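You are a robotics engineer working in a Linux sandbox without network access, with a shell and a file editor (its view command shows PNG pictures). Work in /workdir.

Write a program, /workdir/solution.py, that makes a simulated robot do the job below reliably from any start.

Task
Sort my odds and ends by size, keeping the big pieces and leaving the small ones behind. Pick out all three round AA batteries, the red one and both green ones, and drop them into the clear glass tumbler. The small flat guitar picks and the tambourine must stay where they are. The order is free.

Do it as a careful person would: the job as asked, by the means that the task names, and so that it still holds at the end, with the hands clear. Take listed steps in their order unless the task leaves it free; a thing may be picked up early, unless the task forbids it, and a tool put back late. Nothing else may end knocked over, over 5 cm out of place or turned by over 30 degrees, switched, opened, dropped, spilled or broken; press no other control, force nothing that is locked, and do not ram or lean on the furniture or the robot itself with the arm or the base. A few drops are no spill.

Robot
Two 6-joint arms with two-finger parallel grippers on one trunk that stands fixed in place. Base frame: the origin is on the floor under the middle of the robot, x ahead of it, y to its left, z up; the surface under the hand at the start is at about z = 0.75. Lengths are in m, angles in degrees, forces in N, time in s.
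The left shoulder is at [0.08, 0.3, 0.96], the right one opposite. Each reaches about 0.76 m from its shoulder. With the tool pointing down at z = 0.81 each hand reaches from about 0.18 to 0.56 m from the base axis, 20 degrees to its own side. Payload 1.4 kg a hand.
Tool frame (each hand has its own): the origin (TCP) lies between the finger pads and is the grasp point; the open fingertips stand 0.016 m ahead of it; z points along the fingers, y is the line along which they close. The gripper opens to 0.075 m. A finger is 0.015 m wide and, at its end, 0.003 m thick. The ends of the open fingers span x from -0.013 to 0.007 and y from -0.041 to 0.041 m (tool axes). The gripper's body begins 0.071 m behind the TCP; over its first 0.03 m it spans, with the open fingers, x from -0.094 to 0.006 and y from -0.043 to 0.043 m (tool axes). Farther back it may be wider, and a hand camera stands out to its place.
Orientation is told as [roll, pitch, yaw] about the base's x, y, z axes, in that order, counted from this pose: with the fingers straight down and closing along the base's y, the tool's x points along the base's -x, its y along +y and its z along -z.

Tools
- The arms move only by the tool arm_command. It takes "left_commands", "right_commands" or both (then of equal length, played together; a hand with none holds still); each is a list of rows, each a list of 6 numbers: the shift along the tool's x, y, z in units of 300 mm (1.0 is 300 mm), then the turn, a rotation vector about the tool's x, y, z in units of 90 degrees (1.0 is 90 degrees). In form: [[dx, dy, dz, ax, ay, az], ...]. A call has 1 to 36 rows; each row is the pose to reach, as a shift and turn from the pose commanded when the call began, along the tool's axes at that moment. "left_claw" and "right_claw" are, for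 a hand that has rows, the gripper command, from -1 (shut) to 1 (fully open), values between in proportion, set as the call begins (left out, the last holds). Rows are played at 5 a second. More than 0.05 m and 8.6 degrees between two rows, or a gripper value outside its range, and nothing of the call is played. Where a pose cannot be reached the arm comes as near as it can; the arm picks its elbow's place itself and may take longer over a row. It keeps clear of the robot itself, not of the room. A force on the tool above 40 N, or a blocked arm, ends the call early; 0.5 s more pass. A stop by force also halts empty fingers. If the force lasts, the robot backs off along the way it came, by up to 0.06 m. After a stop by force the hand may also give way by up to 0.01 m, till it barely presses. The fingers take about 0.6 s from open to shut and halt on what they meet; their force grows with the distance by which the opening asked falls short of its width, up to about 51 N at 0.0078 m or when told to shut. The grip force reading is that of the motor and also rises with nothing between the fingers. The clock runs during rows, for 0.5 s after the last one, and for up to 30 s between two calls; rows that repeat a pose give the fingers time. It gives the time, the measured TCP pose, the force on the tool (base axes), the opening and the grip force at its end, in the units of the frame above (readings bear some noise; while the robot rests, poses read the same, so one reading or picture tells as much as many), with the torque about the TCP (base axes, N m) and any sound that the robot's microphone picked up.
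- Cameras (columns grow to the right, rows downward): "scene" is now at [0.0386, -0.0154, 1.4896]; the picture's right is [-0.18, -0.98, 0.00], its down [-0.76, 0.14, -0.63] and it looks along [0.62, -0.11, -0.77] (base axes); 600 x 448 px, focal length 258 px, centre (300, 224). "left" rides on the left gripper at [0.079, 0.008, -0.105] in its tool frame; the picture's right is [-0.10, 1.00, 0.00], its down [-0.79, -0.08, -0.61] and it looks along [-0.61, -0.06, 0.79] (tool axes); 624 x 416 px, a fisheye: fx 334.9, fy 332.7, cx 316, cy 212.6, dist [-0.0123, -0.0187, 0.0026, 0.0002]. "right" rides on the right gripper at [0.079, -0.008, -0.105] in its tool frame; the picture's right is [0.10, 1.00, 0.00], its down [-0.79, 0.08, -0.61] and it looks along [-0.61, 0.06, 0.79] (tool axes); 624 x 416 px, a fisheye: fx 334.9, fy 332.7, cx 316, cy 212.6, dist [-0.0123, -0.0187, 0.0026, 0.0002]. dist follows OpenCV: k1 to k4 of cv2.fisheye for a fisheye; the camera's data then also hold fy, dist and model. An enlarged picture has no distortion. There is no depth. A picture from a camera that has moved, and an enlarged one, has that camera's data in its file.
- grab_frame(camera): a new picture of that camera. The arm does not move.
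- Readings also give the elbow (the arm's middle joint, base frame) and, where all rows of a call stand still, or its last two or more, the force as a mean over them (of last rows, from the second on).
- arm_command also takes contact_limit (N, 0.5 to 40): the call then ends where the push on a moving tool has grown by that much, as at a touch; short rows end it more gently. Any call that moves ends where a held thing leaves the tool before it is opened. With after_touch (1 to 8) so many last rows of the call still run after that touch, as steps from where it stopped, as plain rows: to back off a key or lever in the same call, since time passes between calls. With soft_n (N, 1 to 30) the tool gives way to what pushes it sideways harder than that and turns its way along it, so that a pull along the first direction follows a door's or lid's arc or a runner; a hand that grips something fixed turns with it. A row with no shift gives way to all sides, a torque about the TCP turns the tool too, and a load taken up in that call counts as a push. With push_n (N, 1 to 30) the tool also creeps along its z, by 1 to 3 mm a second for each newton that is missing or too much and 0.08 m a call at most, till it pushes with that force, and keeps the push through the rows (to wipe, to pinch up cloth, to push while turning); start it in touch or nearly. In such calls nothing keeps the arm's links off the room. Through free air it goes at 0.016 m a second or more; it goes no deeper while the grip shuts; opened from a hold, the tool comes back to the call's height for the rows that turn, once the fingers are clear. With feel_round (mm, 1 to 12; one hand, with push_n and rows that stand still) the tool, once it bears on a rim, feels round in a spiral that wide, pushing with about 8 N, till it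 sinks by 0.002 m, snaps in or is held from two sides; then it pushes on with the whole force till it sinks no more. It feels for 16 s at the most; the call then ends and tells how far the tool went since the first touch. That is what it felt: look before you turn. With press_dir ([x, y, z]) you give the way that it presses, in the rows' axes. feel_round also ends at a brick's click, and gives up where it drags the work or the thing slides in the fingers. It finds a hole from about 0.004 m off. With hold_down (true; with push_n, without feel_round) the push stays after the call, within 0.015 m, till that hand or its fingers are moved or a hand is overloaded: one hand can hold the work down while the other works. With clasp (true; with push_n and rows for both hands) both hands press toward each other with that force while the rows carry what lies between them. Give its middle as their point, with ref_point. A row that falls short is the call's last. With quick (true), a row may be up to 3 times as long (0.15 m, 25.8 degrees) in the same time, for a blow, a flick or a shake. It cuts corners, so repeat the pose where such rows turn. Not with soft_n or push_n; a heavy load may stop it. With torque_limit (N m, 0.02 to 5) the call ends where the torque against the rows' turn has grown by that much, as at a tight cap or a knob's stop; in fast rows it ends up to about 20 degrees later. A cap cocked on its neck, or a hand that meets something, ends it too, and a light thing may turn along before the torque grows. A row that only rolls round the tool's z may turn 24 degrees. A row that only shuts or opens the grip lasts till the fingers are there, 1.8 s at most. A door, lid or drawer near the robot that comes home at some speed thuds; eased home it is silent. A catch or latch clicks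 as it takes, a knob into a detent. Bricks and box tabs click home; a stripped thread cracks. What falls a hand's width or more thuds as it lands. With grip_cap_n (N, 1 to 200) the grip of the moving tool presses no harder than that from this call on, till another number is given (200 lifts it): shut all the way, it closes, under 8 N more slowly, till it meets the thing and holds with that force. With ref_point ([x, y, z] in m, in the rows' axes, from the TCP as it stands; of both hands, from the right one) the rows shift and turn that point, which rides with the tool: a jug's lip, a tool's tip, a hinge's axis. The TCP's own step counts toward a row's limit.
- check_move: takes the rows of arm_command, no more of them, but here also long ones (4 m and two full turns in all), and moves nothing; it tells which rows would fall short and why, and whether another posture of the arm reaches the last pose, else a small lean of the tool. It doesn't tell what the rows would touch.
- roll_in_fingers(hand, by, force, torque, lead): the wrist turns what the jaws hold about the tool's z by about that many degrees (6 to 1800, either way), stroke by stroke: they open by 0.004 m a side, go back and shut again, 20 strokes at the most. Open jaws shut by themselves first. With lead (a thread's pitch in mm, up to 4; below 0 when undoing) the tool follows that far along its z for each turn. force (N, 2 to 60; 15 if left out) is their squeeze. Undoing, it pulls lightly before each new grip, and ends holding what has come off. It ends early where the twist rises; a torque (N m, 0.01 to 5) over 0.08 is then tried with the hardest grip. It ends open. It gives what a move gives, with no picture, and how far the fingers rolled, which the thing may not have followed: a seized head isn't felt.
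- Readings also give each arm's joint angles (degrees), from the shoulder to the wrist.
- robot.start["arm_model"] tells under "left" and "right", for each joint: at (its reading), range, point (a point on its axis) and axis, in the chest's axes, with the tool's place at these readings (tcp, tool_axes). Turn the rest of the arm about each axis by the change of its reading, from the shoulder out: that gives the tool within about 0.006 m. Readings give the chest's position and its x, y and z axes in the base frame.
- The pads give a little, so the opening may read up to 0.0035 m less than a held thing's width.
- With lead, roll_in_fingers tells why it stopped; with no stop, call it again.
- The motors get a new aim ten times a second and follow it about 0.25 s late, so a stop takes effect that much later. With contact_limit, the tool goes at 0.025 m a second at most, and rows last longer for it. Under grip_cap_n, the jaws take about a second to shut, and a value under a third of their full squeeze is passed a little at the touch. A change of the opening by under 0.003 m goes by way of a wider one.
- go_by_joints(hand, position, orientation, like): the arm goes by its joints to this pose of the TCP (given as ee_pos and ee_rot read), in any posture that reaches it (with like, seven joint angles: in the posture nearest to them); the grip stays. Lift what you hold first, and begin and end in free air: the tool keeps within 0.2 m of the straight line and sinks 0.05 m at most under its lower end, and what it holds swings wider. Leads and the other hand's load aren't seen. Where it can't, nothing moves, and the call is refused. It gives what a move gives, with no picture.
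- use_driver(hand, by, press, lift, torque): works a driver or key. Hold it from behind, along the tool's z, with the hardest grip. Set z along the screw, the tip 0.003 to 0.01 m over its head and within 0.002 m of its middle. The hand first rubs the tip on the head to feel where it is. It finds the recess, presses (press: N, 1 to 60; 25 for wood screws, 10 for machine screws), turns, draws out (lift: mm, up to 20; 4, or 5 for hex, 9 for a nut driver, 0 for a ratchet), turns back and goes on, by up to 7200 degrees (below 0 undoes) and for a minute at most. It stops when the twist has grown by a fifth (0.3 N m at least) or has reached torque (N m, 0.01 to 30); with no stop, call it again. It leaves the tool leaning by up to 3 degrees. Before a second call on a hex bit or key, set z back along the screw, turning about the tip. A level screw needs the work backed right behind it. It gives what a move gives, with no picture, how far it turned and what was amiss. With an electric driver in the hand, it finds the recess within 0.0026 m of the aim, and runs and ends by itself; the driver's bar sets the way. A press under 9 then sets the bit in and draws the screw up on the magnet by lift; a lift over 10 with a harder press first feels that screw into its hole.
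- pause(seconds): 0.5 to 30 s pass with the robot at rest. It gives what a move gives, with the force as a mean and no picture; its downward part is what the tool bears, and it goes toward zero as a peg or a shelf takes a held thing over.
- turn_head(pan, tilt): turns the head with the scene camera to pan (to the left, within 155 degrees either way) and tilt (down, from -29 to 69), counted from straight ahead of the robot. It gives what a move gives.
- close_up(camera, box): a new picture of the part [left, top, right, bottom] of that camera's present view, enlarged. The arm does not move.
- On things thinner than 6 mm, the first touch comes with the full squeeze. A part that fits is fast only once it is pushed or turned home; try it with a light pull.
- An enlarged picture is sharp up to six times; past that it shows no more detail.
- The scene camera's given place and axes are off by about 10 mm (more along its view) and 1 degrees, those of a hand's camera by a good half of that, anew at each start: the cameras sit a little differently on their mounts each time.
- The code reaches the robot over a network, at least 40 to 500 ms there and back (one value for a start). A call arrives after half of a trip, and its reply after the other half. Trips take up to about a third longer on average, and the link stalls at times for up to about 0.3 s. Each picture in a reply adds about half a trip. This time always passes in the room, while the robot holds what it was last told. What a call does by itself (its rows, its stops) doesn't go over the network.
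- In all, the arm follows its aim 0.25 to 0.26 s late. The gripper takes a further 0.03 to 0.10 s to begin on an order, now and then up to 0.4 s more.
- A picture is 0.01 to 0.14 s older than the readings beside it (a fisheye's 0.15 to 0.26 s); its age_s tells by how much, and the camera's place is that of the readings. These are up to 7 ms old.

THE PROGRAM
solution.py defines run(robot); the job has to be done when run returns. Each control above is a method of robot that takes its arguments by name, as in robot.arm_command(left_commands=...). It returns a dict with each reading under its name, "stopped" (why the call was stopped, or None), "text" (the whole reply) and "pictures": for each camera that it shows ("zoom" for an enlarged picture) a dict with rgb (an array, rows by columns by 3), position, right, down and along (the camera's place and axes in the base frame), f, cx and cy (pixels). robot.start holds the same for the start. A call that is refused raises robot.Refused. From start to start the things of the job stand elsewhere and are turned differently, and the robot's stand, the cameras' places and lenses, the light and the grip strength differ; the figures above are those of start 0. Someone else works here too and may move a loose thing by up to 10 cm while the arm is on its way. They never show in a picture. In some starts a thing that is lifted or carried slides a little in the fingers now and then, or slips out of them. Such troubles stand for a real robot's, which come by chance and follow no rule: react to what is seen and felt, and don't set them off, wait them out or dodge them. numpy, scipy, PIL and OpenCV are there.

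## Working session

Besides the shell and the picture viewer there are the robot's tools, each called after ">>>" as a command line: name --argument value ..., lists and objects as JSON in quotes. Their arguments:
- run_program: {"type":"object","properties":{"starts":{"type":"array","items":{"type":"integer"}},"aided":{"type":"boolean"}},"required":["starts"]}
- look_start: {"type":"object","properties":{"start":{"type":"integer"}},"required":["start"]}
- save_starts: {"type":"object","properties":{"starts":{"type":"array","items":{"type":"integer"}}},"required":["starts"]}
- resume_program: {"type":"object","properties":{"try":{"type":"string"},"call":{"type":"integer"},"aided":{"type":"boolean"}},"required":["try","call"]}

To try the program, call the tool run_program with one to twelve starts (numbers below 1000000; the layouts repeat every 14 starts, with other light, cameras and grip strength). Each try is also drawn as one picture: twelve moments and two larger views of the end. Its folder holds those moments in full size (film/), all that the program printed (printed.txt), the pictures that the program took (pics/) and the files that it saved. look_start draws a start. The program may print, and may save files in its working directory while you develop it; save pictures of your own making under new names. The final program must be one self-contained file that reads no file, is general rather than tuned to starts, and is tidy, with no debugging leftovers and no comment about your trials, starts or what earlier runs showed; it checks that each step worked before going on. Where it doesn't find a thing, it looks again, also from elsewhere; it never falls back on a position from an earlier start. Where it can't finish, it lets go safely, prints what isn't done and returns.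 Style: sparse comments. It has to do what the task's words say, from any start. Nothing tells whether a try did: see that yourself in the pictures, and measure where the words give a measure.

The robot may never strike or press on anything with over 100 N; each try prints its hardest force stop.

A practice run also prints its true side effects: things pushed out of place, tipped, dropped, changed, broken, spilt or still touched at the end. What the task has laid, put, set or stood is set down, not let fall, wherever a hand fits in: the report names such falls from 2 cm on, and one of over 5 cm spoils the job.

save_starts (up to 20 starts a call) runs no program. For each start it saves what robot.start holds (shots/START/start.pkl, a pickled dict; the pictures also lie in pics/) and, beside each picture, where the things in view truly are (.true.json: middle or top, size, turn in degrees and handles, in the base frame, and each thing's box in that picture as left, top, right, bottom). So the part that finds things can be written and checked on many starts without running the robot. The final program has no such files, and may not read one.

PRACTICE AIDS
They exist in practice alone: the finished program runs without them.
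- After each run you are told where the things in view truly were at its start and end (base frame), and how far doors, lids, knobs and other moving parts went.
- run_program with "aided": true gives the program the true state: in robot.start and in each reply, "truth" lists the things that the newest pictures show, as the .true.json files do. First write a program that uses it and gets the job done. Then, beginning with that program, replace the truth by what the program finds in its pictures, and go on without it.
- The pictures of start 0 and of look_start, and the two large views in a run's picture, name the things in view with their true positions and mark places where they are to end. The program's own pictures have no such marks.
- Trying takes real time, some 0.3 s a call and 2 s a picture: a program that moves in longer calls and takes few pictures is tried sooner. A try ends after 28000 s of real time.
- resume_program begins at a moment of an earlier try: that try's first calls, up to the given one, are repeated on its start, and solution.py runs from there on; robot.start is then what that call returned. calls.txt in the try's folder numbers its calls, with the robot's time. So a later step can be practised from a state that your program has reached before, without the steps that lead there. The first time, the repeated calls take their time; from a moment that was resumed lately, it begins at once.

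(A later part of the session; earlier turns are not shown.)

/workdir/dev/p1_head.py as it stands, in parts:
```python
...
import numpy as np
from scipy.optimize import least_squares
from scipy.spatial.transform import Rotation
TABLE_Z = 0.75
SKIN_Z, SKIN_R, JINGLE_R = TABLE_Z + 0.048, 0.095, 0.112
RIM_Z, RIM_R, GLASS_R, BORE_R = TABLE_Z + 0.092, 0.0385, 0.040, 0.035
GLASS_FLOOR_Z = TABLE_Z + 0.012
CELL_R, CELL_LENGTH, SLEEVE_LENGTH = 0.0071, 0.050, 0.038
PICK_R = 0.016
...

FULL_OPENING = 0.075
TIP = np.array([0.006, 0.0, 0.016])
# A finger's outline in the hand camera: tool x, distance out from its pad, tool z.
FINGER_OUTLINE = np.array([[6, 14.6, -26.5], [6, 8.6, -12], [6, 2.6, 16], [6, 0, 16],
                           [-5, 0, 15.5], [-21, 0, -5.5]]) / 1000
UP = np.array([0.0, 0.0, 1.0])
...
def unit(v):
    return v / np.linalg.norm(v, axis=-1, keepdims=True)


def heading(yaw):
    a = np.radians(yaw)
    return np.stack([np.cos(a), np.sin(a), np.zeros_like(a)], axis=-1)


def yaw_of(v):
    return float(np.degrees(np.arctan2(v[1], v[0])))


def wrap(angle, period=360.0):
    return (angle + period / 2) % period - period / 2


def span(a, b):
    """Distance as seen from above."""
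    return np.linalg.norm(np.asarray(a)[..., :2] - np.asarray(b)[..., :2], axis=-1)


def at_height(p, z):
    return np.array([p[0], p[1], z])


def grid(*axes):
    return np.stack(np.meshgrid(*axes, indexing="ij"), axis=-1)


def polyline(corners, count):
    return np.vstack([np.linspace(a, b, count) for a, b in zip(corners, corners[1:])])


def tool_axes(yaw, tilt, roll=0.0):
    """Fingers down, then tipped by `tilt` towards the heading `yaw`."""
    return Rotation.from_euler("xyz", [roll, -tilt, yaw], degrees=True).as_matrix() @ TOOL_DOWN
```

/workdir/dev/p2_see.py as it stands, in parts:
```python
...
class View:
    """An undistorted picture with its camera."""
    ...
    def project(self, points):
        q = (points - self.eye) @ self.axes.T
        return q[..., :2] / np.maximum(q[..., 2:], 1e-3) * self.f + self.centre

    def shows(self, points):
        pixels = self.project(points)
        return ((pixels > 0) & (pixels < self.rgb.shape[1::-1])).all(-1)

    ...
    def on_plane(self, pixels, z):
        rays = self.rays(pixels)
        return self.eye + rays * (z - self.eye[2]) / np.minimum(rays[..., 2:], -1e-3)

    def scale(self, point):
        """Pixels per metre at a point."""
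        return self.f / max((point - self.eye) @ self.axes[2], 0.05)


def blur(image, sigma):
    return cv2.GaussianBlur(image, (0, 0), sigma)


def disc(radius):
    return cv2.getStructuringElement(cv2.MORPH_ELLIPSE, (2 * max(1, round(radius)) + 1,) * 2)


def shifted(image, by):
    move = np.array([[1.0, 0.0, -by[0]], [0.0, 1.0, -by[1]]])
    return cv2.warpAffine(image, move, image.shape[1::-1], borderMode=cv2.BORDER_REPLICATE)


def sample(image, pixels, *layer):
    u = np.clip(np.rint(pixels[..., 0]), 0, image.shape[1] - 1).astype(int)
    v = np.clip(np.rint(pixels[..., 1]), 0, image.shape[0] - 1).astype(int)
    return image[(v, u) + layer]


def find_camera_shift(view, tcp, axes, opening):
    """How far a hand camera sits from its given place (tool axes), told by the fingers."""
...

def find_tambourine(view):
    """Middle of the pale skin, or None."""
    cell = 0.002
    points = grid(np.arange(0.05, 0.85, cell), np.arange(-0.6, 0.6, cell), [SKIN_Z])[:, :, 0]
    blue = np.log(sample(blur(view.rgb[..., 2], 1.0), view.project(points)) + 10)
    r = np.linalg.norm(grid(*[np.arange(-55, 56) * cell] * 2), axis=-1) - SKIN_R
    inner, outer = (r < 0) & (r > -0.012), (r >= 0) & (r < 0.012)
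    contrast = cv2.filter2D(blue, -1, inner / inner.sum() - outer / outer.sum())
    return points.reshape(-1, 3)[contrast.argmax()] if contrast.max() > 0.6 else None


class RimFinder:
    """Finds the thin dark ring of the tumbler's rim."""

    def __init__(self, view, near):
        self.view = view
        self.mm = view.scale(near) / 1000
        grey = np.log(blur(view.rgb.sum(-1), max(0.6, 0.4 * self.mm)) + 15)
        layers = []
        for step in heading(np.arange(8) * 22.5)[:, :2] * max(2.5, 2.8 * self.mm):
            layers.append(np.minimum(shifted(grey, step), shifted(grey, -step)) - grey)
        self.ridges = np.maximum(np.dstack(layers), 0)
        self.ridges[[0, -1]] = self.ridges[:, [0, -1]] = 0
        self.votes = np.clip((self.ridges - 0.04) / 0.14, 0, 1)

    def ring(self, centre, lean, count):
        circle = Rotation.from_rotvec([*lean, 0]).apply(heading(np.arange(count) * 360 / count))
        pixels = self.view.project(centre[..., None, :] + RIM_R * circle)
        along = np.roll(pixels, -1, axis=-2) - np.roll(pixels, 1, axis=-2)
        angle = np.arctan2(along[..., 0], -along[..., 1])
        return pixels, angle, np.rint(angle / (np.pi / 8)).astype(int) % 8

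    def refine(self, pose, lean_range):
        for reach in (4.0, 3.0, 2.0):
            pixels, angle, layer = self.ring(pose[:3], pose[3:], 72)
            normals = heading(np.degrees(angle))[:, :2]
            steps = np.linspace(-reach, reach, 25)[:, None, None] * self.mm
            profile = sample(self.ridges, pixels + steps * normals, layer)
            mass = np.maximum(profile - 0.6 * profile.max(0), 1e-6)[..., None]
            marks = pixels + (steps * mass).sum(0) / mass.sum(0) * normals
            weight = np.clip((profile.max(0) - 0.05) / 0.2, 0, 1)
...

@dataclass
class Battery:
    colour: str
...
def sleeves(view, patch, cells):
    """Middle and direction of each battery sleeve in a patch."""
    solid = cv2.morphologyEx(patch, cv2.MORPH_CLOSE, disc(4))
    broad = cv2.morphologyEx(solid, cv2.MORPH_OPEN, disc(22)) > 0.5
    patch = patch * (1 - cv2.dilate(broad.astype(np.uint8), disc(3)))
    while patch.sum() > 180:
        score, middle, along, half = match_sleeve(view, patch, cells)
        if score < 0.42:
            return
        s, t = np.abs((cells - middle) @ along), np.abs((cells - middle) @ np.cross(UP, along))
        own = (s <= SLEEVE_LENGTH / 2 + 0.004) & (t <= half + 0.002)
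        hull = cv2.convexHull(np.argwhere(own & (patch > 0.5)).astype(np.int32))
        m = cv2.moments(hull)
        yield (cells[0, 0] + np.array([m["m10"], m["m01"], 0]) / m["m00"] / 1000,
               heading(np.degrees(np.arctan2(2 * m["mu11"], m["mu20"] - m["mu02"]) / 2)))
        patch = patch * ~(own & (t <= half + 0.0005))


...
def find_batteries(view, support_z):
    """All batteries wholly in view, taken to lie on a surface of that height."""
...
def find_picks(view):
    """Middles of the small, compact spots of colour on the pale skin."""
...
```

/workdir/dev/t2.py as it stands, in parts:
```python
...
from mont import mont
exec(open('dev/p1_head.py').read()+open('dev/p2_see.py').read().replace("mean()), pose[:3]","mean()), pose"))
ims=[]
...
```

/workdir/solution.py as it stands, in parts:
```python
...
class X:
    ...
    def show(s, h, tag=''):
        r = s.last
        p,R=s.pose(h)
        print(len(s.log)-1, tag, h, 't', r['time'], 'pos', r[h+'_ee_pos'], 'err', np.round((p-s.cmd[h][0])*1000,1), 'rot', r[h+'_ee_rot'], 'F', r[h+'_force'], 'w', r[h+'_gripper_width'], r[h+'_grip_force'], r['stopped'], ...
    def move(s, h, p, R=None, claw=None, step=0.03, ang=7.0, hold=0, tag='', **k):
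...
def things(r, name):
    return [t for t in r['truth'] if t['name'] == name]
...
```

View /workdir/pics/a1.png

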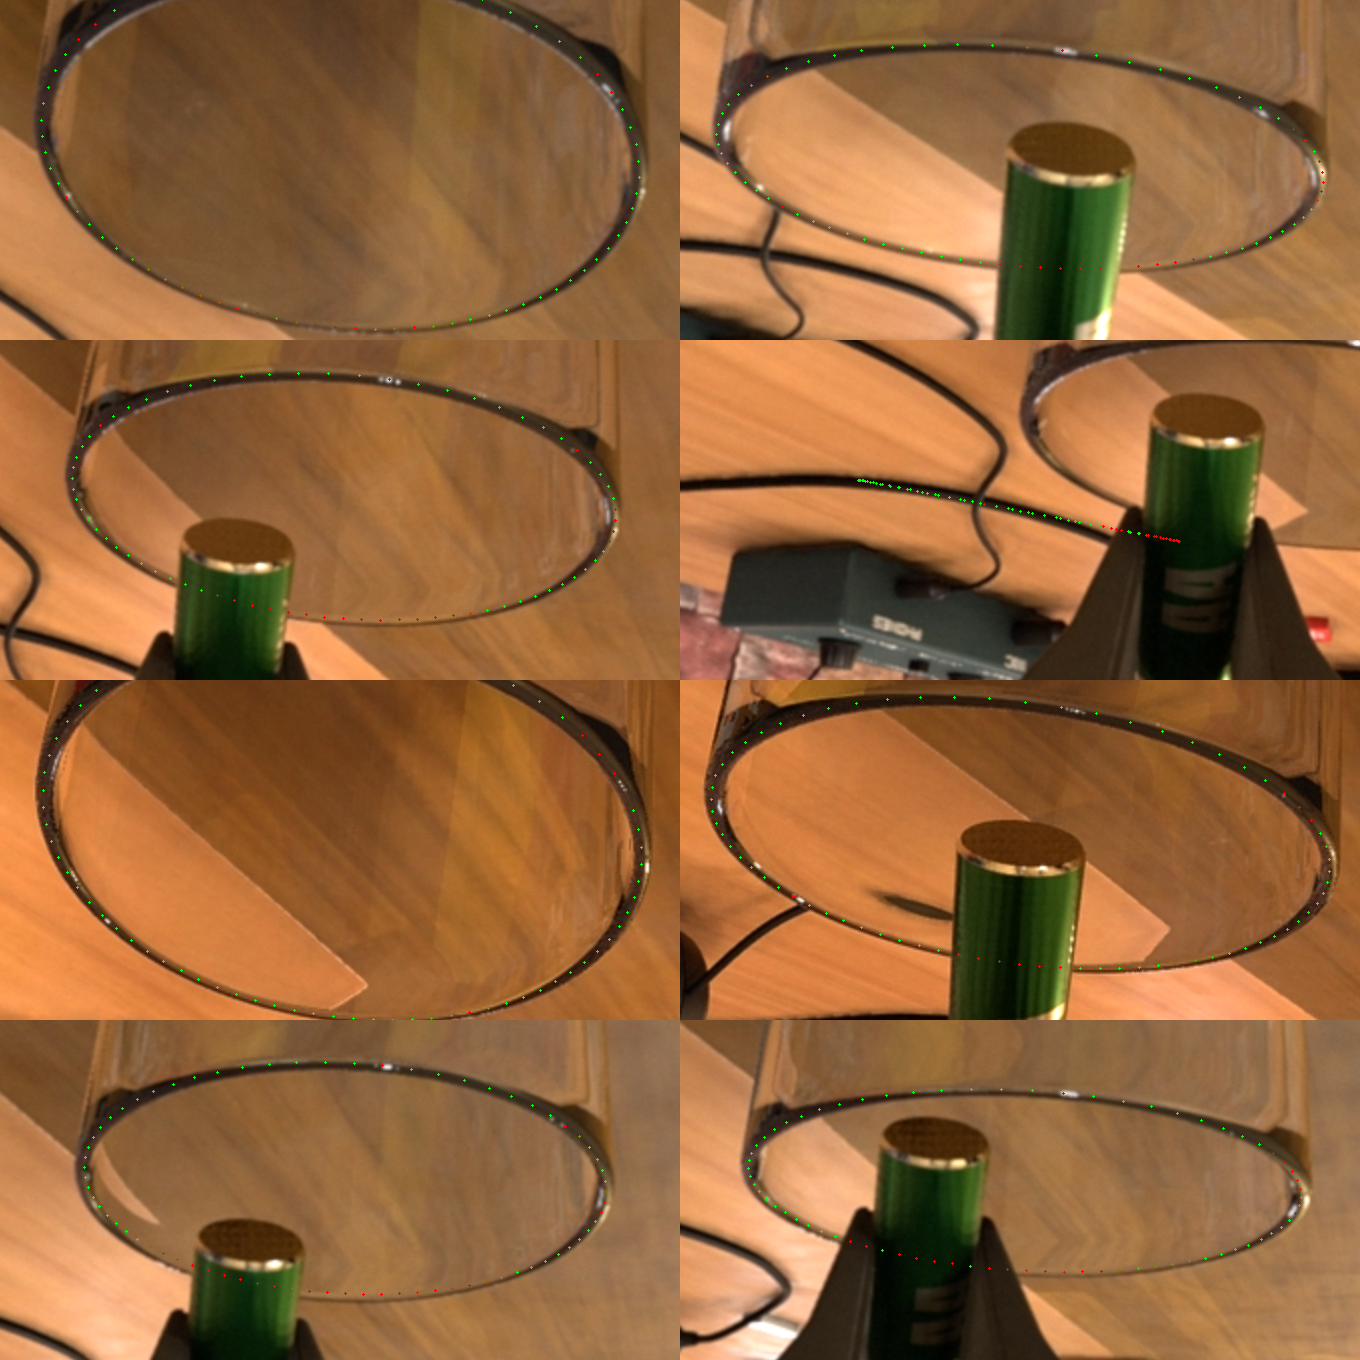

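```bash
cd /workdir; python3 - <<'EOF'
s=open('dev/p2_see.py').read()
a=s.index('def find_tambourine'); b=s.index('@dataclass\nclass Battery')
new='''def find_tambourine(view):
    """The pale round skin, as (contrast along its edge, middle)."""
    cell = 0.002
    points = grid(np.arange(0.05, 0.85, cell), np.arange(-0.6, 0.6, cell), [SKIN_Z])[:, :, 0]
    blue = np.log(sample(blur(view.rgb[..., 2], 1.0), view.project(points)) + 10)
    r = np.linalg.norm(grid(*[np.arange(-55, 56) * cell] * 2), axis=-1) - SKIN_R
    inner, outer = (r < 0) & (r > -0.012), (r >= 0) & (r < 0.012)
    contrast = cv2.filter2D(blue, -1, inner / inner.sum() - outer / outer.sum())
    return float(contrast.max()), points.reshape(-1, 3)[contrast.argmax()]


@dataclass
class Rim:
    share: float
    centre: np.ndarray
    lean: np.ndarray


class RimFinder:
    """Finds the thin dark ring of the tumbler's rim."""

    def __init__(self, view, near):
        self.view = view
        self.mm = view.scale(near) / 1000
        grey = np.log(blur(view.rgb.sum(-1), max(0.6, 0.3 * self.mm)) + 15)
        layers = []
        for step in heading(np.arange(8) * 22.5)[:, :2] * max(2.5, 2.8 * self.mm):
            layers.append(np.minimum(shifted(grey, step), shifted(grey, -step)) - grey)
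        self.ridges = np.maximum(np.dstack(layers), 0)
        self.ridges[[0, -1]] = self.ridges[:, [0, -1]] = 0

    def votes(self, slack_mm):
        votes = cv2.dilate(np.clip((self.ridges - 0.06) / 0.14, 0, 1), disc(slack_mm * self.mm))
        votes[[0, -1]] = votes[:, [0, -1]] = 0
        return votes

    def ring(self, centre, lean, count):
        circle = Rotation.from_rotvec([*lean, 0]).apply(heading(np.arange(count) * 360 / count))
        pixels = self.view.project(centre[..., None, :] + RIM_R * circle)
        along = np.roll(pixels, -1, axis=-2) - np.roll(pixels, 1, axis=-2)
        angle = np.arctan2(along[..., 0], -along[..., 1])
        return pixels, angle, np.rint(angle / (np.pi / 8)).astype(int) % 8

    def share(self, votes, centre, lean, count):
        """How much of a ring is seen; nothing if edge-on, where any cable would fit."""
        pixels, _, layer = self.ring(centre, lean, count)
        normal = Rotation.from_rotvec([*lean, 0]).apply(UP)
        open_enough = unit(self.view.eye - centre) @ normal > 0.17
        return sample(votes, pixels, layer).mean(-1) * open_enough

    def refine(self, pose, lean_range):
        for reach in (4.0, 3.0, 2.0):
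            pixels, angle, layer = self.ring(pose[:3], pose[3:], 72)
            normals = heading(np.degrees(angle))[:, :2]
            steps = np.linspace(-reach, reach, 25)[:, None, None] * self.mm
            profile = sample(self.ridges, pixels + steps * normals, layer)
            mass = np.maximum(profile - 0.6 * profile.max(0), 1e-6)[..., None]
            marks = pixels + (steps * mass).sum(0) / mass.sum(0) * normals
            weight = np.clip((profile.max(0) - 0.05) / 0.2, 0, 1)

            def misfit(p, start=pose):
                off = ((self.ring(p[:3], p[3:], 72)[0] - marks) * normals).sum(-1)
                return np.r_[weight * off / self.mm, 0.3 * p[3:] / lean_range, 20 * (p - start)[:3]]

            pose = least_squares(misfit, pose, loss="soft_l1", f_scale=0.5, max_nfev=10,
                                 x_scale=[1, 1, 1, 25, 25]).x
        return pose[:3], pose[3:]

    def search(self, centres, leans, lean_range):
        """The best ring near any of the centres, or None."""
        coarse, fine = self.votes(1.8), self.votes(0.6)
        seeds, rims = [], []
        for lean in leans:
            score = self.share(coarse, centres, lean, 24)
            for _ in range(4):
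                k = score.argmax()
                seeds.append((score[k], np.r_[centres[k], lean]))
                score[np.linalg.norm(centres - centres[k], axis=1) < 0.008] = 0
        for _, seed in sorted(seeds, key=lambda entry: -entry[0])[:5]:
            centre, lean = self.refine(seed, lean_range)
            if span(centre, seed) < 0.04:
                rims.append(Rim(float(self.share(fine, centre, lean, 72)), centre, lean))
        return max((r for r in rims if r.share > 0.58), key=lambda r: r.share, default=None)


def find_glass(view):
    """The tumbler's rim anywhere on the table, or None."""
    centres = grid(np.arange(0.18, 0.66, 0.003), np.arange(-0.45, 0.52, 0.003), [RIM_Z])
    centres = centres[view.shows(centres)]
    if not len(centres):
        return None
    rim = RimFinder(view, centres.mean(0)).search(centres, [np.zeros(2)], 0.03)
    return rim and replace(rim, centre=view.on_plane(view.project(rim.centre), RIM_Z))


def find_rim_near(view, guess, reach):
    """The rim from close by, where its size tells the distance; or None."""
    across = np.arange(-reach, reach + 0.001, 0.003)
    heights = np.linspace(-1, 1, 9) * min(reach, 0.028)
    sideways = unit(np.cross(guess - view.eye, UP))[:2]
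    return RimFinder(view, guess).search(guess + grid(across, across, heights).reshape(-1, 3),
                                         np.outer(np.radians([-8, -4, 0, 4, 8]), sideways), 0.1)


'''
s=s[:a]+new+s[b:]
open('dev/p2_see.py','w').write(s)
EOF
cat >> dev/p2_see.py <<'EOF'
@dataclass
class Layout:
    tambourine: np.ndarray = None
    glass: np.ndarray = None
    batteries: list = field(default_factory=list)
    picks: list = field(default_factory=list)


def read_layout(views):
    """What the views show together; batteries in the tumbler are left out."""
    layout = Layout()
    contrast, middle = max((find_tambourine(v) for v in views), key=lambda found: found[0])
    if contrast > 0.6:
        layout.tambourine = middle
    rims = [rim for rim in map(find_glass, views) if rim]
    if rims:
        layout.glass = max(rims, key=lambda rim: rim.share).centre

    def within(point, thing, radius):
        return thing is not None and span(point, thing) < radius

    for view in views:
        seen = [b for b in find_batteries(view, SKIN_Z)
                if within(b.centre, layout.tambourine, SKIN_R)]
        for battery in find_batteries(view, TABLE_Z):
            raised = view.on_plane(view.project(battery.centre), SKIN_Z + CELL_R)
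            if not (within(raised, layout.tambourine, SKIN_R)
                    or within(battery.centre, layout.glass, BORE_R)):
                seen.append(battery)
        layout.batteries += [b for b in seen if not any(
            b.colour == old.colour and span(b.centre, old.centre) < 0.03
            for old in layout.batteries)]
        layout.picks += [p for p in find_picks(view) if within(p, layout.tambourine, SKIN_R)
                         and all(span(p, old) > 0.02 for old in layout.picks)]
    return layout


EOF
cat > dev/p3_arm.py <<'EOF'
# ---------------------------------------------------------------- arms

@dataclass
class Pose:
    position: np.ndarray
    yaw: float
    tilt: float
    roll: float = 0.0

    @property
    def axes(self):
        return tool_axes(self.yaw, self.tilt, self.roll)

    def moved(self, by):
        return replace(self, position=self.position + by)

    def place(self, points):
        return self.position + points @ self.axes.T


class Chain:
    """An arm's kinematics, to tell beforehand what it reaches."""

    def __init__(self, model, chest):
        real = np.linalg.norm(model["axis"], axis=1) > 0.5
        self.at = np.radians(model["at"])[real]
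        self.limits = np.radians(np.array(model["range"])[real] + [3, -3]).T
        self.points = np.array(model["point"])[real] + chest
        self.axes = unit(np.array(model["axis"])[real])
        self.tcp = np.array(model["tcp"]) + chest
        self.tool = Rotation.from_matrix(np.array(model["tool_axes"]).T).as_matrix()

    def bearing(self, point):
        return yaw_of(point - self.points[0])

    def forward(self, joints):
        turn, shift, axes, points = np.eye(3), np.zeros(3), [], []
        for axis, point, angle in zip(self.axes, self.points, joints - self.at):
            axes.append(turn @ axis)
            points.append(turn @ point + shift)
            step = cv2.Rodrigues(axis * angle)[0]
            shift = shift + turn @ (point - step @ point)
            turn = turn @ step
        tcp = turn @ self.tcp + shift
        return tcp, turn @ self.tool, np.hstack([np.cross(axes, tcp - points), axes]).T

    def strain(self, pose):
        """0 for an easy pose, 1 for one at the end of the reach, infinite beyond."""
        bearing, goal = self.bearing(pose.position), pose.axes
        if abs(pose.yaw - bearing) > 110:
            return np.inf
        side = self.axes[0, 2]
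        joints = np.radians([side * bearing, 45, 70, 60 - pose.tilt, 90, side * (bearing - pose.yaw)])
        for _ in range(14):
            tcp, axes, jacobian = self.forward(joints)
            error = np.r_[pose.position - tcp, cv2.Rodrigues(goal @ axes.T)[0].ravel()]
            if np.abs(error).max() < 5e-4:
                elbow = np.degrees(joints[2])
                strain = max(0.0, (58 - elbow) / 30, (elbow - 125) / 25)
                return strain ** 2 if strain <= 1 else np.inf
            step = np.linalg.solve(jacobian.T @ jacobian + 1e-4 * np.eye(6), jacobian.T @ error)
            joints = np.clip(joints + step * min(1, 0.5 / np.abs(step).max()), *self.limits)
        return np.inf


class Arm:
    def __init__(self, robot, side):
        self.robot, self.side = robot, side
        self.reading = robot.start
        self.chain = Chain(robot.start["arm_model"][side], robot.start["chest position"])
        self.rest = Pose(np.array([0.25, 0.45 if side == "left" else -0.45, 1.0]), 0.0, 0.0)
        self.aim = self.pose
        self.camera_shift = None
        self.height_error = 0.0
        self.glass_error = np.zeros(3)

    @property
    def pose(self):
        roll, pitch, yaw = self.reading[f"{self.side}_ee_rot"]
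        return Pose(np.array(self.reading[f"{self.side}_ee_pos"], float), yaw, -pitch, roll)

    @property
    def opening(self):
        return self.reading[f"{self.side}_gripper_width"]

    @property
    def lag(self):
        """How far the soft joints leave the tool from where it was sent."""
        return self.pose.position - self.aim.position

    def move(self, goal, opening=None, stride=0.03, hold=1, **options):
        """Goes in a straight line, easing in and out; False if the robot ended the move early."""
        start, axes = self.aim, self.aim.axes
        angles = np.array([start.yaw, start.tilt, start.roll])
        turn = np.array([goal.yaw, goal.tilt, goal.roll]) - angles
        shift = goal.position - start.position
        count = max(np.linalg.norm(shift) / stride, np.linalg.norm(turn) / 6.0, 1)
        count = min(int(np.ceil(count)), 36 - hold)
        t = np.arange(1, count + 1) / count
        rows = []
        for part in 0.35 * t + 0.65 * t * t * (3 - 2 * t):
            twist = Rotation.from_matrix(axes.T @ tool_axes(*(angles + part * turn)))
            rows.append([*map(float, part * shift @ axes / 0.3),
                         *map(float, twist.as_rotvec(degrees=True) / 90)])
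        options[f"{self.side}_commands"] = rows + rows[-1:] * hold
        if opening is not None:
            options[f"{self.side}_claw"] = float(np.clip(2 * opening / FULL_OPENING - 1, -1, 1))
        self.reading = self.robot.arm_command(**options)
        self.aim = self.pose if self.reading["stopped"] else goal
        return not self.reading["stopped"]

    def set_fingers(self, opening, **options):
        self.move(self.aim, opening, hold=4, **options)

    def lower_to(self, goal, **options):
        """Like move, for a way down: allows for the lag that friction causes."""
        lag = self.lag if self.lag[2] > 0.003 else 0.005 * UP
        return self.move(goal.moved(-np.clip(lag, -0.009, 0.009) * [0.5, 0.5, 1]), **options)

    def touch_down(self, goal):
        """Sinks to about the goal until the fingertips bear lightly; False if they never do."""
        free = np.clip(self.lag[2], 0.003, 0.010)
        self.lower_to(goal.moved(0.003 * UP), stride=0.007, hold=0)
        for _ in range(8):
            if self.lag[2] > free + 0.009:
                return True
            before = self.pose.position[2]
            self.move(self.aim.moved(-0.004 * UP), hold=0)
            if before - self.pose.position[2] < 0.0015 and self.lag[2] > free + 0.002:
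                return True
        return False

    def rise(self, z=TRAVEL_Z):
        if self.aim.position[2] < z - 0.002:
            self.move(replace(self.aim, position=at_height(self.aim.position, z)),
                      stride=0.018, hold=0)

    def park(self):
        if np.linalg.norm(self.aim.position - self.rest.position) > 0.001:
            self.rise()
            self.move(self.rest, stride=0.035, hold=0)

    def look(self, box=HAND_BOX):
        picture = self.robot.close_up(camera=self.side, box=box)["pictures"]["zoom"]
        pose = self.pose
        if self.camera_shift is None and self.opening > 0.06:
            self.camera_shift = find_camera_shift(View(picture), pose.position, pose.axes,
                                                  self.opening)
        return View(picture, 0.0 if self.camera_shift is None else pose.axes @ self.camera_shift)


EOF
cat > dev/p4_plan.py <<'EOF'
# ---------------------------------------------------------------- planning

def hand_points(opening):
    """Points on the hull of the fingers, the gripper's body and the camera (tool frame)."""
    points = []
    for depth in (0, 0.005, 0.01, 0.015, 0.02, 0.026, 0.032, 0.04, 0.05, 0.06, 0.072):
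        for part, side in itertools.product(np.linspace(0, 1, 5), (-1, 1)):
            x = 0.007 - part * (0.014 + 1.2 * depth)
            points.append([x, side * (opening / 2 + 0.003 + 0.3 * depth), TIP[2] - depth])
            points.append([x, side * opening / 2, TIP[2] - depth])
    body = grid(np.linspace(-0.094, 0.007, 6), np.linspace(-0.055, 0.055, 6), [-0.06, -0.1])
    camera = grid([0.06, 0.1], [-0.025, 0.025], [-0.09, -0.12])
    return np.vstack([points, body.reshape(-1, 3), camera.reshape(-1, 3)])


def gap_to_cylinder(points, top, radius):
    out, above = span(points, top) - radius, points[:, 2] - top[2]
    outside = np.hypot(np.maximum(out, 0), np.maximum(above, 0))
    return float(np.where(outside > 0, outside, np.maximum(out, above)).min())


def crowding(points, layout, but=None):
    """The cost of bringing these points so close to the things on the table."""
    def cost(gap, wish, weight):
        return weight * max(0.0, 1 - gap / wish) ** 2

    total = cost(gap_to_cylinder(points, layout.glass, GLASS_R), 0.03, 12)
    if layout.tambourine is not None and points[:, 2].min() < SKIN_Z - 0.025:
        total += cost(gap_to_cylinder(points, layout.tambourine, SKIN_R + 0.003), 0.015, 8)
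        total += cost(max(gap_to_cylinder(points, layout.tambourine - 0.018 * UP, JINGLE_R), 0),
                      0.012, 3)
    for other in layout.batteries:
        if other is not but:
            gap = np.linalg.norm(points[:, None] - other.axis(), axis=-1).min() - CELL_R
            total += cost(gap, 0.006, 1)
    return total


@dataclass
class Grip:
    """A way to hold a battery; `pose` has the fingertips on the surface that it lies on."""
    arm: Arm
    pose: Pose
    opening: float
    width: float
    cost: float

    def holds(self):
        return -0.004 < self.arm.opening - self.width < 0.002


def grips(arm, battery, layout):
    """Ways for an arm to take a lying battery: round its waist, or in a tight spot by its ends."""
    bearing = arm.chain.bearing(battery.centre)
    for quarter, tilt in itertools.product(range(4), (-10, 0, 7, 14, 21, 28, 35)):
        yaw = bearing + wrap(battery.yaw + 90 * quarter - bearing)
        axes = tool_axes(yaw, tilt)
        drop = min(axes[2] @ TIP, axes[2] @ FINGER_OUTLINE[4])
        centred = Pose(at_height(battery.centre - axes @ PAD, battery.centre[2] - CELL_R - drop),
                       yaw, tilt)
        strain = arm.chain.strain(centred)
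        if np.isfinite(strain):
            strain += arm.chain.strain(hover(centred))
        if not np.isfinite(strain):
            continue
        if quarter % 2:
            width, choices = CELL_LENGTH, [(0.0, 0.066, 4.0)]
        else:
            width = 2 * CELL_R
            choices = [(ahead, opening, 25 * abs(ahead - 0.006) + 60 * (0.034 - opening))
                       for ahead in (0.006, -0.002, -0.01, 0.012) for opening in (0.034, 0.025)]
        for ahead, opening, cost in choices:
            pose = centred.moved(ahead * heading(yaw))
            cost += strain + (tilt / 30) ** 2
            cost += crowding(pose.place(hand_points(opening)), layout, but=battery)
            cost += 0.8 * (gap_to_picks(pose, opening, layout.picks) < 0.002)
            yield Grip(arm, pose, opening, width, cost)


def gap_to_picks(pose, opening, picks):
    swept = pose.place(grid([-0.006, 0.006], np.linspace(-1, 1, 7) * (opening / 2 + 0.003),
                            [TIP[2]]).reshape(-1, 3))
    return min((span(swept, pick).min() - PICK_R for pick in picks), default=np.inf)


def cheapest(options):
    return min((o for o in options if o.cost < MAX_COST), key=lambda o: o.cost, default=None)


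def hover(pose):
    """The pose to look from before going down to this one."""
    return replace(pose, position=at_height(pose.position - 0.02 * heading(pose.yaw), TRAVEL_Z))


def rim_lookout(rim, yaw, tilt):
    """A pose whose camera sees the whole rim, clear of what the fingers hold."""
    slope = np.radians(77 - tilt)
    camera = rim + 0.19 * (np.sin(slope) * UP - np.cos(slope) * heading(yaw))
    return Pose(camera - tool_axes(yaw, tilt) @ CAMERA, yaw, tilt)


def release_tilt(arm, rim):
    """(cost, tilt) at which an arm best dips its wedge-shaped fingers into the tumbler."""
    yaw = arm.chain.bearing(rim)
    return min((((tilt - 42) / 14) ** 2 + sum(
        arm.chain.strain(Pose(rim + 0.005 * heading(yaw) + rise * UP, yaw, tilt))
        for rise in (0.0, 0.06)), tilt) for tilt in (24, 30, 36, 42, 46, 50, 54))


def release_pose(rim, yaw, tilt, held):
    """The deepest pose at which fingers and battery (`held`, tool frame) clear the glass."""
    axes = tool_axes(yaw, tilt)
    fingers, cell = hand_points(RELEASE_OPENING) @ axes.T, held @ axes.T
    best = None
    for height in np.arange(0.02, -0.03, -0.002):
        inside = np.vstack([fingers[fingers[:, 2] + height < 0.003], cell])
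        if best and rim[2] + height + cell[:, 2].min() < GLASS_FLOOR_Z + 4 * CELL_R:
            break
        shifts = np.arange(-0.02, 0.02, 0.001)[:, None] * heading(yaw)
        extents = span(inside + shifts[:, None], np.zeros(3)).max(1)
        if best and extents.min() > max(BORE_R - 0.009, best[0] + 0.0005):
            break
        best = (best[0] if best else extents.min(), rim + shifts[extents.argmin()] + height * UP)
    return Pose(best[1], yaw, tilt)


def cell_points(battery):
    """The edges of a battery's two ends."""
    along = heading(battery.yaw)
    circle = heading(np.arange(0, 360, 30.0))[:, :2] @ [np.cross(UP, along), UP] * CELL_R
    return np.vstack([battery.centre + end * CELL_LENGTH / 2 * along + circle for end in (-1, 1)])


EOF
cat > dev/p5_job.py <<'EOF'
# ---------------------------------------------------------------- the job

class Job:
    def __init__(self, robot):
        self.robot = robot
        self.arms = [Arm(robot, "right"), Arm(robot, "left")]
        self.overview = None
        self.delivered = []

    def scene_view(self, xs, ys):
        """An enlarged scene picture of that part of the table."""
        if self.overview is None:
            self.robot.turn_head(pan=0, tilt=62)
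            self.overview = View(self.robot.grab_frame(camera="scene")["pictures"]["scene"])
        pixels = self.overview.project(grid(xs, ys, [TABLE_Z + 0.02]).reshape(-1, 3))
        pixels = np.clip(pixels, 0, self.overview.rgb.shape[1::-1])
        box = [int(v) for v in (*pixels.min(0), *pixels.max(0))]
        return View(self.robot.close_up(camera="scene", box=box)["pictures"]["zoom"])

    def survey(self):
        return read_layout([self.scene_view((0.19, 0.64), ys)
                            for ys in ((-0.36, 0.14), (-0.06, 0.44))])

    def choose(self, layout):
        """The battery that is easiest to take, and how."""
        options = []
        for arm in self.arms:
            onward = min(release_tilt(arm, layout.glass)[0], RELAY_COST)
            for battery in layout.batteries:
                grip = cheapest(grips(arm, battery, layout))
                if grip:
                    options.append((grip.cost + onward, battery, grip))
        return min(options, key=lambda option: option[0], default=(0, None, None))[1:]

    def spot(self, arm, battery, reach):
        """Looks with the hand; gives the battery as it now lies (or None) and all small things."""
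        view = arm.look()
        view.eye = view.eye - arm.height_error * UP
        support = battery.centre[2] - CELL_R
        seen = find_batteries(view, support)
        picks = find_picks(view) if support > TABLE_Z + 0.02 else []
        near = [b for b in seen if b.colour == battery.colour
                and span(b.centre, battery.centre) < reach]
        return min(near, key=lambda b: span(b.centre, battery.centre), default=None), seen, picks

    def pick_up(self, battery, grip, layout):
        """Gives the grip and the battery's outline in the tool frame, or None."""
        arm = grip.arm
        arm.move(hover(grip.pose), FULL_OPENING)
        found, seen, picks = self.spot(arm, battery, 0.05)
        if found is None or arm.camera_shift is None:
            return None
        offset = found.centre - battery.centre
        local = Layout(None if layout.tambourine is None else layout.tambourine + offset,
                       layout.glass + offset, seen, picks)
        grip = cheapest(g for g in grips(arm, found, local) if abs(g.pose.yaw - grip.pose.yaw) < 25)
        if grip is None:
            return None
        planned = found

        def pose_for(now):
            turn = wrap(now.yaw - planned.yaw, 180)
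            lever = Rotation.from_euler("z", turn, degrees=True).apply(
                grip.pose.position - planned.centre)
            return replace(grip.pose, position=now.centre + lever + arm.height_error * UP,
                           yaw=grip.pose.yaw + turn)

        for _ in range(3):
            arm.lower_to(pose_for(found).moved(0.035 * UP), opening=grip.opening, stride=0.015)
            found = self.spot(arm, found, 0.018)[0]
            if found is None or abs(wrap(found.yaw - planned.yaw, 180)) > 15:
                return None
            if not arm.touch_down(pose_for(found)):
                return None
            error = arm.pose.position[2] - grip.pose.position[2]
            if abs(error) > 0.03:
                return None
            arm.height_error = error
            found = self.spot(arm, found, 0.025)[0]
            if found is None:
                return None
            miss = pose_for(found).position - arm.pose.position
            if (abs(miss @ heading(grip.pose.yaw)) < (0.009 if grip.width < 0.02 else 0.004)
                    and abs(miss @ heading(grip.pose.yaw + 90)) < (grip.opening - grip.width) / 2):
                arm.set_fingers(0.0, grip_cap_n=35)
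                if grip.holds():
                    pose = arm.pose
                    held = (cell_points(found) - pose.position) @ pose.axes
                    held += arm.height_error * UP @ pose.axes
                    return grip, held - [0, held[:, 1].mean(), 0]
                arm.set_fingers(grip.opening)
            arm.rise(arm.pose.position[2] + 0.06)
        return None

    def sight_rim(self, arm, guess, reach):
        """The rim's middle in the arm's own readings, or None."""
        rim = find_rim_near(arm.look(), guess, reach)
        if rim is None:
            return None
        # The glass stands upright, so its seeming lean is the error in the hand's read turn.
        tcp = arm.pose.position
        return tcp + Rotation.from_rotvec([*rim.lean, 0]).inv().apply(rim.centre - tcp)

    def drop_in(self, grip, held, glass):
        """Lowers the battery into the tumbler and lets go; False if it didn't come to that."""
        arm = grip.arm
        rim = glass + arm.glass_error
        cost, tilt = release_tilt(arm, rim)
        if not np.isfinite(cost):
            return False
        yaw = arm.chain.bearing(rim)
        if not (arm.move(rim_lookout(rim, yaw, min(tilt, 46)), stride=0.025) and grip.holds()):
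            return False
        rim = self.sight_rim(arm, rim, 0.054)
        if rim is None:
            return False
        arm.glass_error = rim - glass
        cost, tilt = release_tilt(arm, rim)
        if not np.isfinite(cost):
            return False
        for _ in range(4):
            goal = release_pose(rim, yaw, tilt, held)
            rise = max(rim[2] + 0.012 - goal.place(held)[:, 2].min(),
                       rim[2] + 0.055 - goal.place(CAMERA)[2])
            if not (arm.lower_to(goal.moved(rise * UP), stride=0.015) and grip.holds()):
                return False
            rim = self.sight_rim(arm, rim, 0.018)
            if rim is None:
                return False
            goal = release_pose(rim, yaw, tilt, held)
            if span(goal.position, arm.pose.position) < 0.005:
                break
        else:
            return False
        for above in (0.018, 0.0):
            if not (arm.lower_to(goal.moved(above * UP), stride=0.008, hold=0) and grip.holds()):
                return False
        if span(goal.position, arm.pose.position) > 0.008 or arm.lag[2] > 0.02:
            return False
        arm.set_fingers(RELEASE_OPENING)
        arm.rise(rim[2] + 0.07)
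        return True

    def work(self):
        for _ in range(12):
            for arm in self.arms:
                arm.park()
            layout = self.survey()
            if layout.glass is None or not layout.batteries:
                break
            battery, grip = self.choose(layout)
            if grip is None:
                break
            taken = self.pick_up(battery, grip, layout)
            if taken is None:
                continue
            grip, held = taken
            for _ in range(3):
                grip.arm.rise()
                if not grip.holds():
                    break
                if self.drop_in(grip, held, layout.glass):
                    self.delivered.append(battery.colour)
                    break
                if grip.holds():
                    grip.arm.rise()
                    grip.arm.move(hover(grip.pose).moved([0, -0.1 if grip.arm.side == "right" else 0.0, 0]))
                    layout = self.survey()
        print("delivered", self.delivered)


def run(robot):
    Job(robot).work()
EOF
python3 - <<'EOF'
s=open('/workdir/dev/p1_head.py').read()
s=s.replace('''FULL_OPENING = 0.075
TIP = np.array([0.006, 0.0, 0.016])
''','''FULL_OPENING, RELEASE_OPENING = 0.075, 0.020
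TRAVEL_Z = RIM_Z + 0.06
HAND_BOX = [130, 0, 480, 350]
RELAY_COST, MAX_COST = 5.0, 14.0

# Tool frame: a fingertip's near corner, the part of the pads that holds, the hand camera.
TIP = np.array([0.006, 0.0, 0.016])
PAD = np.array([-0.002, 0.0, 0.009])
CAMERA = np.array([0.079, 0.0, -0.105])
''')
a=s.index('def polyline'); b=s.index('def tool_axes'); s=s[:a]+s[b:]
open('/workdir/dev/p1_head.py','w').write(s)
EOF
cat > dev/harness.py <<'EOF'


# ==== development harness
import pickle, time, traceback
np.set_printoptions(precision=4, suppress=True, linewidth=250)
_T = open('trace.txt', 'w')
def _p(*a): print(*a, file=_T, flush=True)
def _f(v):
    if isinstance(v, np.ndarray): return str(np.round(v*1000,1).tolist()) if v.size <= 3 else f'arr{np.round(v.mean(0)*1000,1).tolist()}'
    if isinstance(v, Battery): return f'{v.colour[0]}{_f(v.centre)}@{v.yaw:.0f}'
    if isinstance(v, Pose): return f'{_f(v.position)}y{v.yaw:.0f}t{v.tilt:.0f}'
    if isinstance(v, Grip): return f'Grip({v.arm.side} {_f(v.pose)} o{v.opening} c{v.cost:.2f})'
    if isinstance(v, Layout): return f'Layout(t{_f(v.tambourine)} g{_f(v.glass)} {_f(v.batteries)} picks {len(v.picks)})'
    if isinstance(v, Rim): return f'Rim({v.share:.2f} {_f(v.centre)} {np.degrees(v.lean).round(1)})'
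    if isinstance(v, (list, tuple)): return '[' + ' '.join(map(_f, v)) + ']'
    if isinstance(v, float): return f'{v:.3f}'
    if type(v).__name__=='Load': return f'Load({_f(v.grip)} {_f(v.outline)})'
    return str(v)[:60]
class _Spy:
    def __init__(s, robot):
        s.r = robot; s.start = robot.start; s.Refused = robot.Refused; s.log = [('start', {}, robot.start)]; s.known = []; s.events=[]; s.last=robot.start
        s.note(robot.start, 0, None)
    def note(s, r, n, side):
        out = ''
        for t in r.get('truth') or []:
            if t['name'] not in ('aa battery', 'tumbler', 'tambourine', 'guitar pick'): continue
            c = np.array(t['centre'])
            if side and t['name'] == 'aa battery' and np.linalg.norm(c - s.last[side+'_ee_pos']) < 0.05 and s.last[side+'_grip_force'] > 5 and s.last[side+'_gripper_width']>0.005:
                a = s.last[side+'_ee_rot']; R = tool_axes(a[2], -a[1], a[0])
                out += f" HELD{_f(c)} tool{np.round((c - s.last[side+'_ee_pos']) @ R*1000).tolist()} h{t['foot_top_z']}"
            elif not any(k[0] == t['name'] and np.linalg.norm(k[1] - c) < (0.0035 if t['name']=='aa battery' else 0.0018) for k in s.known):
                s.known.append((t['name'], c)); out += f" NEW {t['name']}{_f(c)}@{t['yaw']}"
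        if n == 0: _p(out)
        return out
    def __getattr__(s, name):
        def call(**k):
            r = getattr(s.r, name)(**k)
            s.log.append((name, k, r)); n = len(s.log) - 1
            if 'time' in r: s.last = r
            side = 'left' if 'left_commands' in k else 'right' if 'right_commands' in k else k.get('hand')
            if side and 'time' in r:
                extra = [l for l in r['text'].split('\n') if not l.startswith(('time', 'left_', 'right_', 'chest', 'head', 'left joints allow', 'right joints allow'))]
                _p(f"  {n} {r['time']} {side[0]} {_f(np.array(r[side+'_ee_pos']))} {r[side+'_ee_rot']} Fz{r[side+'_force'][2]} w{r[side+'_gripper_width']}" + s.note(r, n, side), r['stopped'] or '', extra or '')
                if r['stopped'] or extra: s.events.append((n, r['stopped'], extra))
            else: _p(f"  {n} {name} {k.get('camera','')}" + s.note(r, n, k.get('camera') if k.get('camera') in ('left','right') else None))
            return r
        return call
def _trace(owner, name):
    fn = getattr(owner, name, None) if not isinstance(owner, dict) else owner.get(name)
    if fn is None: return
    def w(*a, **k):
        t = time.process_time(); r = fn(*a, **k); _p(f'{name} -> {_f(r)} ({time.process_time()-t:.1f}s)'); return r
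    if isinstance(owner, dict): owner[name] = w
    else: setattr(owner, name, w)
for _n in ('survey', 'search', 'choose', 'spot', 'pick_up', 'sight_rim', 'drop_in', 'set_down', 'deliver', 'contents', 'find_glass_again'): _trace(Job, _n)
_trace(Arm, 'touch_down')
for _n in ('find_camera_shift', 'find_rim_near', 'release_pose'): _trace(globals(), _n)
_run = run
def run(robot):
    spy = _Spy(robot)
    try: _run(spy)
    except Exception: traceback.print_exc(file=_T); print(traceback.format_exc()[-600:])
    finally:
        pickle.dump(spy.log, open('log.pkl', 'wb')); print('events', str(spy.events)[:300])
EOF
cat > dev/build.sh <<'EOF'
cd /workdir; cat dev/p1_head.py dev/p2_see.py dev/p3_arm.py dev/p4_plan.py dev/p5_job.py > dev/sol.py
if [ "$1" = clean ]; then cp dev/sol.py solution.py; else cat dev/sol.py $1 dev/harness.py > solution.py; fi
EOF
sh dev/build.sh; cat > dev/t.py <<'EOF'
import sys,pickle,time; sys.path.insert(0,'dev')
from sol import *
np.set_printoptions(precision=4,suppress=True,linewidth=200)
class R: pass
for s in (0,1,2,7):
    L=pickle.load(open(f'runs/003_start{s}/log.pkl','rb'))
    r=R(); r.start=L[0][2]; J=Job(r); t=time.time()
    lay=read_layout([View(L[4][2]['pictures']['zoom'])]); print(lay.tambourine,lay.glass,[(b.colour,b.centre,round(b.yaw)) for b in lay.batteries],len(lay.picks),time.time()-t); t=time.time()
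    for a in J.arms:
        print('  ',a.side,release_tilt(a,lay.glass),[g and (round(g.cost,2),round(g.pose.yaw),g.pose.tilt,g.opening) for g in (cheapest(grips(a,b,lay)) for b in lay.batteries)])
    b,g=J.choose(lay); held=(cell_points(b)-g.pose.position)@g.pose.axes
    p=release_pose(lay.glass,0,42,held); print('  ',p.position-lay.glass,p.place(held).mean(0)-lay.glass,p.place(held)[:,2].min(),time.time()-t)
    for i in (6,8,22,24): v=View(L[i][2]['pictures']['zoom']); print('  ',i,[(b.colour[0],b.centre[:2],round(b.yaw)) for b in find_batteries(v,SKIN_Z)],len(find_picks(v)))
EOF
python3 dev/t.py
```

```text
[ 0.426 -0.144  0.798] [0.3819 0.1475 0.842 ] [('red', array([ 0.4704, -0.1037,  0.8051]), -90), ('green', array([ 0.3953, -0.1887,  0.8051]), -89), ('green', array([ 0.38  , -0.104 ,  0.8051]), -89), ('red', array([ 0.7549, -0.1655,  0.7571]), -7), ('red', array([ 0.7521, -0.3058,  0.7571]), -4), ('red', array([ 0.7473, -0.2906,  0.7571]), -6), ('red', array([ 0.7692, -0.27  ,  0.7571]), 84), ('red', array([ 0.7521, -0.2659,  0.7571]), 84), ('red', array([ 0.7727, -0.2286,  0.7571]), 86), ('red', array([ 0.7564, -0.218 ,  0.7571]), 77), ('red', array([ 0.7703, -0.1882,  0.7571]), -40)] 2 3.1275484561920166
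   right (0.0, 42) [(np.float64(0.0), 90, 0, 0.034), (np.float64(0.0), 91, 0, 0.034), (np.float64(0.0), 91, 0, 0.034), None, None, None, None, None, None, None, None]
   left (np.float64(0.32082354494025017), 36) [(np.float64(1.67), -90, 35, 0.034), (np.float64(1.58), -89, 35, 0.034), (np.float64(0.49), -89, 21, 0.034), None, None, None, None, None, None, None, None]
   [-0.003  0.     0.004] [-0.     -0.     -0.0053] 0.8147048952079547 1.5804939270019531
   6 [('r', array([ 0.4695, -0.1181]), -90), ('g', array([ 0.3802, -0.118 ]), -90)] 1
   8 [('r', array([ 0.4699, -0.1144]), 87), ('g', array([ 0.3811, -0.1149]), 90)] 1
   22 [('g', array([ 0.3835, -0.1127]), 89)] 1
   24 [('g', array([ 0.3771, -0.1138]), 88)] 1
[ 0.418 -0.08   0.798] [0.3942 0.2209 0.842 ] [('red', array([ 0.4673, -0.0389,  0.8051]), -88), ('green', array([ 0.3911, -0.1276,  0.8051]), -89), ('green', array([ 0.3744, -0.0412,  0.8051]), -89), ('red', array([ 0.7609, -0.1249,  0.7571]), -84), ('red', array([ 0.762 , -0.1593,  0.7571]), 89), ('red', array([ 0.7641, -0.2076,  0.7571]), -87)] 2 1.9208004474639893
   right (np.float64(0.08984285574225094), 46) [(np.float64(0.2), 92, 7, 0.034), (np.float64(0.0), 91, 0, 0.034), (np.float64(0.0), 91, 0, 0.034), None, None, None]
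   left (np.float64(0.44428827380420405), 36) [(np.float64(0.8), -88, 21, 0.034), (np.float64(0.83), -89, 21, 0.034), (np.float64(0.05), -89, 7, 0.034), None, None, None]
   [-0.003  0.     0.004] [-0.      0.     -0.0053] 0.8147048952079547 0.8982810974121094
   6 [('r', array([ 0.4701, -0.0477]), 85), ('g', array([ 0.3799, -0.0451]), 88)] 2
   8 [('r', array([ 0.4685, -0.0495]), 84), ('g', array([ 0.3783, -0.0471]), 88)] 1
   22 [('g', array([ 0.3791, -0.0487]), 88)] 1
   24 [('r', array([ 0.4682, -0.0468]), 78), ('g', array([ 0.3875, -0.0471]), 90)] 1
[ 0.424 -0.112  0.798] [0.4108 0.083  0.842 ] [('red', array([ 0.4685, -0.0691,  0.8051]), -85), ('green', array([ 0.3962, -0.1557,  0.8051]), -88), ('green', array([ 0.3791, -0.0711,  0.8051]), -87), ('red', array([ 0.8225, -0.1811,  0.7571]), -87), ('red', array([ 0.6606, -0.1232,  0.7571]), -5), ('red', array([ 0.7595, -0.2711,  0.7571]), -1), ('red', array([ 0.6753, -0.1554,  0.7571]), 87), ('red', array([ 0.654 , -0.155 ,  0.7571]), 71), ('red', array([ 0.7638, -0.1322,  0.7571]), -3), ('red', array([ 0.7755, -0.1534,  0.7571]), 88), ('red', array([ 0.7572, -0.1636,  0.7571]), -84), ('red', array([ 0.7733, -0.2072,  0.7571]), 89), ('red', array([ 0.7537, -0.2079,  0.7571]), 88), ('red', array([ 0.7704, -0.2484,  0.7571]), 88), ('red', array([ 0.7531, -0.2397,  0.7571]), 81)] 2 3.4126124382019043
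   right (0.0, 42) [(np.float64(0.06), 95, 7, 0.034), (np.float64(0.0), 92, 0, 0.034), (np.float64(0.0), 93, 0, 0.034), None, None, None, None, None, None, None, None, None, None, None, None]
   left (np.float64(0.006866114293826857), 42) [(np.float64(5.14), 5, 28, 0.066), (np.float64(1.14), -88, 28, 0.034), (np.float64(0.22), -87, 14, 0.034), None, None, None, None, None, None, None, None, None, None, None, None]
   [-0.003  0.     0.004] [-0.     -0.     -0.0053] 0.8147048952079547 2.030421733856201
   6 [('r', array([ 0.4667, -0.0652]), 87), ('g', array([ 0.3779, -0.0615]), 88)] 1
   8 [('r', array([ 0.4674, -0.0655]), 85), ('g', array([ 0.3787, -0.0619]), 88)] 1
   22 [('g', array([ 0.3812, -0.0627]), 88)] 1
   24 [('g', array([ 0.3819, -0.062 ]), -90)] 2
[ 0.372 -0.042  0.798] [0.3428 0.258  0.842 ] [('red', array([ 0.4182, -0.0026,  0.8051]), -90), ('green', array([ 0.343 , -0.0874,  0.8051]), -90), ('green', array([ 0.3284, -0.0029,  0.8051]), 90), ('red', array([ 0.7706, -0.1187,  0.7571]), -84), ('red', array([ 0.7741, -0.1582,  0.7571]), -89), ('red', array([ 0.7132, -0.0657,  0.7571]), -2), ('red', array([ 0.7207, -0.1005,  0.7571]), 83), ('red', array([ 0.7042, -0.0985,  0.7571]), 90), ('red', array([ 0.7   , -0.122 ,  0.7571]), -4), ('red', array([ 0.6967, -0.2029,  0.7571]), -4), ('red', array([ 0.7126, -0.1836,  0.7571]), 85), ('red', array([ 0.6962, -0.1701,  0.7571]), 77), ('red', array([ 0.6965, -0.1463,  0.7571]), -7), ('red', array([ 0.7002, -0.1337,  0.7571]), -7)] 2 3.1083877086639404
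   right (np.float64(0.12960134378245408), 46) [(np.float64(0.05), 90, 7, 0.034), (np.float64(0.0), 90, 0, 0.034), (np.float64(0.0), 90, 0, 0.034), None, None, None, None, None, None, None, None, None, None, None]
   left (np.float64(1.4293461670947174), 30) [(np.float64(0.06), -90, 7, 0.034), (np.float64(0.11), -90, 7, 0.034), (np.float64(0.0), -90, 0, 0.034), None, None, None, None, None, None, None, None, None, None, None]
   [-0.003  0.     0.004] [-0.      0.     -0.0053] 0.8147048952079547 1.913478136062622
   6 [('r', array([0.4055, 0.0135]), 89), ('g', array([0.3177, 0.0115]), -88)] 2
   8 [('r', array([0.4048, 0.0107]), 88), ('g', array([0.3174, 0.0089]), -88)] 1
   22 [('r', array([0.4051, 0.0074]), 86), ('g', array([0.319 , 0.0054]), -89)] 2
   24 [('r', array([0.4054, 0.0067]), 86), ('g', array([0.3241, 0.0045]), -89)] 2
```

```bash
cd /workdir; python3 - <<'EOF'
s=open('dev/p2_see.py').read()
s=s.replace('''    solid = cv2.morphologyEx(patch, cv2.MORPH_CLOSE, disc(4))
    broad = cv2.morphologyEx(solid, cv2.MORPH_OPEN, disc(22)) > 0.5
    patch = patch * (1 - cv2.dilate(broad.astype(np.uint8), disc(3)))
''','''    solid = binary_fill_holes(cv2.dilate(patch, disc(7)) > 0.5).astype(np.uint8)
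    too_broad = cv2.dilate(cv2.erode(solid, disc(32), borderValue=0), disc(36))
    patch = patch * (1 - too_broad)
''')
open('dev/p2_see.py','w').write(s)
s=open('dev/p1_head.py').read()
s=s.replace('from scipy.optimize','from scipy.ndimage import binary_fill_holes\nfrom scipy.optimize')
open('dev/p1_head.py','w').write(s)
EOF
sh dev/build.sh; python3 dev/t.py | grep '^\[' | cut -c150-500
```

```text
('green', array([ 0.38  , -0.104 ,  0.8051]), -89)] 2 0.5877566337585449
('green', array([ 0.3744, -0.0412,  0.8051]), -89)] 2 0.5430595874786377
('green', array([ 0.3791, -0.0711,  0.8051]), -87), ('red', array([ 0.8225, -0.1811,  0.7571]), -87)] 2 0.7732715606689453
('green', array([ 0.3284, -0.0029,  0.8051]), 90), ('red', array([ 0.7706, -0.1187,  0.7571]), -84), ('red', array([ 0.7741, -0.1582,  0.7571]), -89)] 2 0.7651395797729492
```

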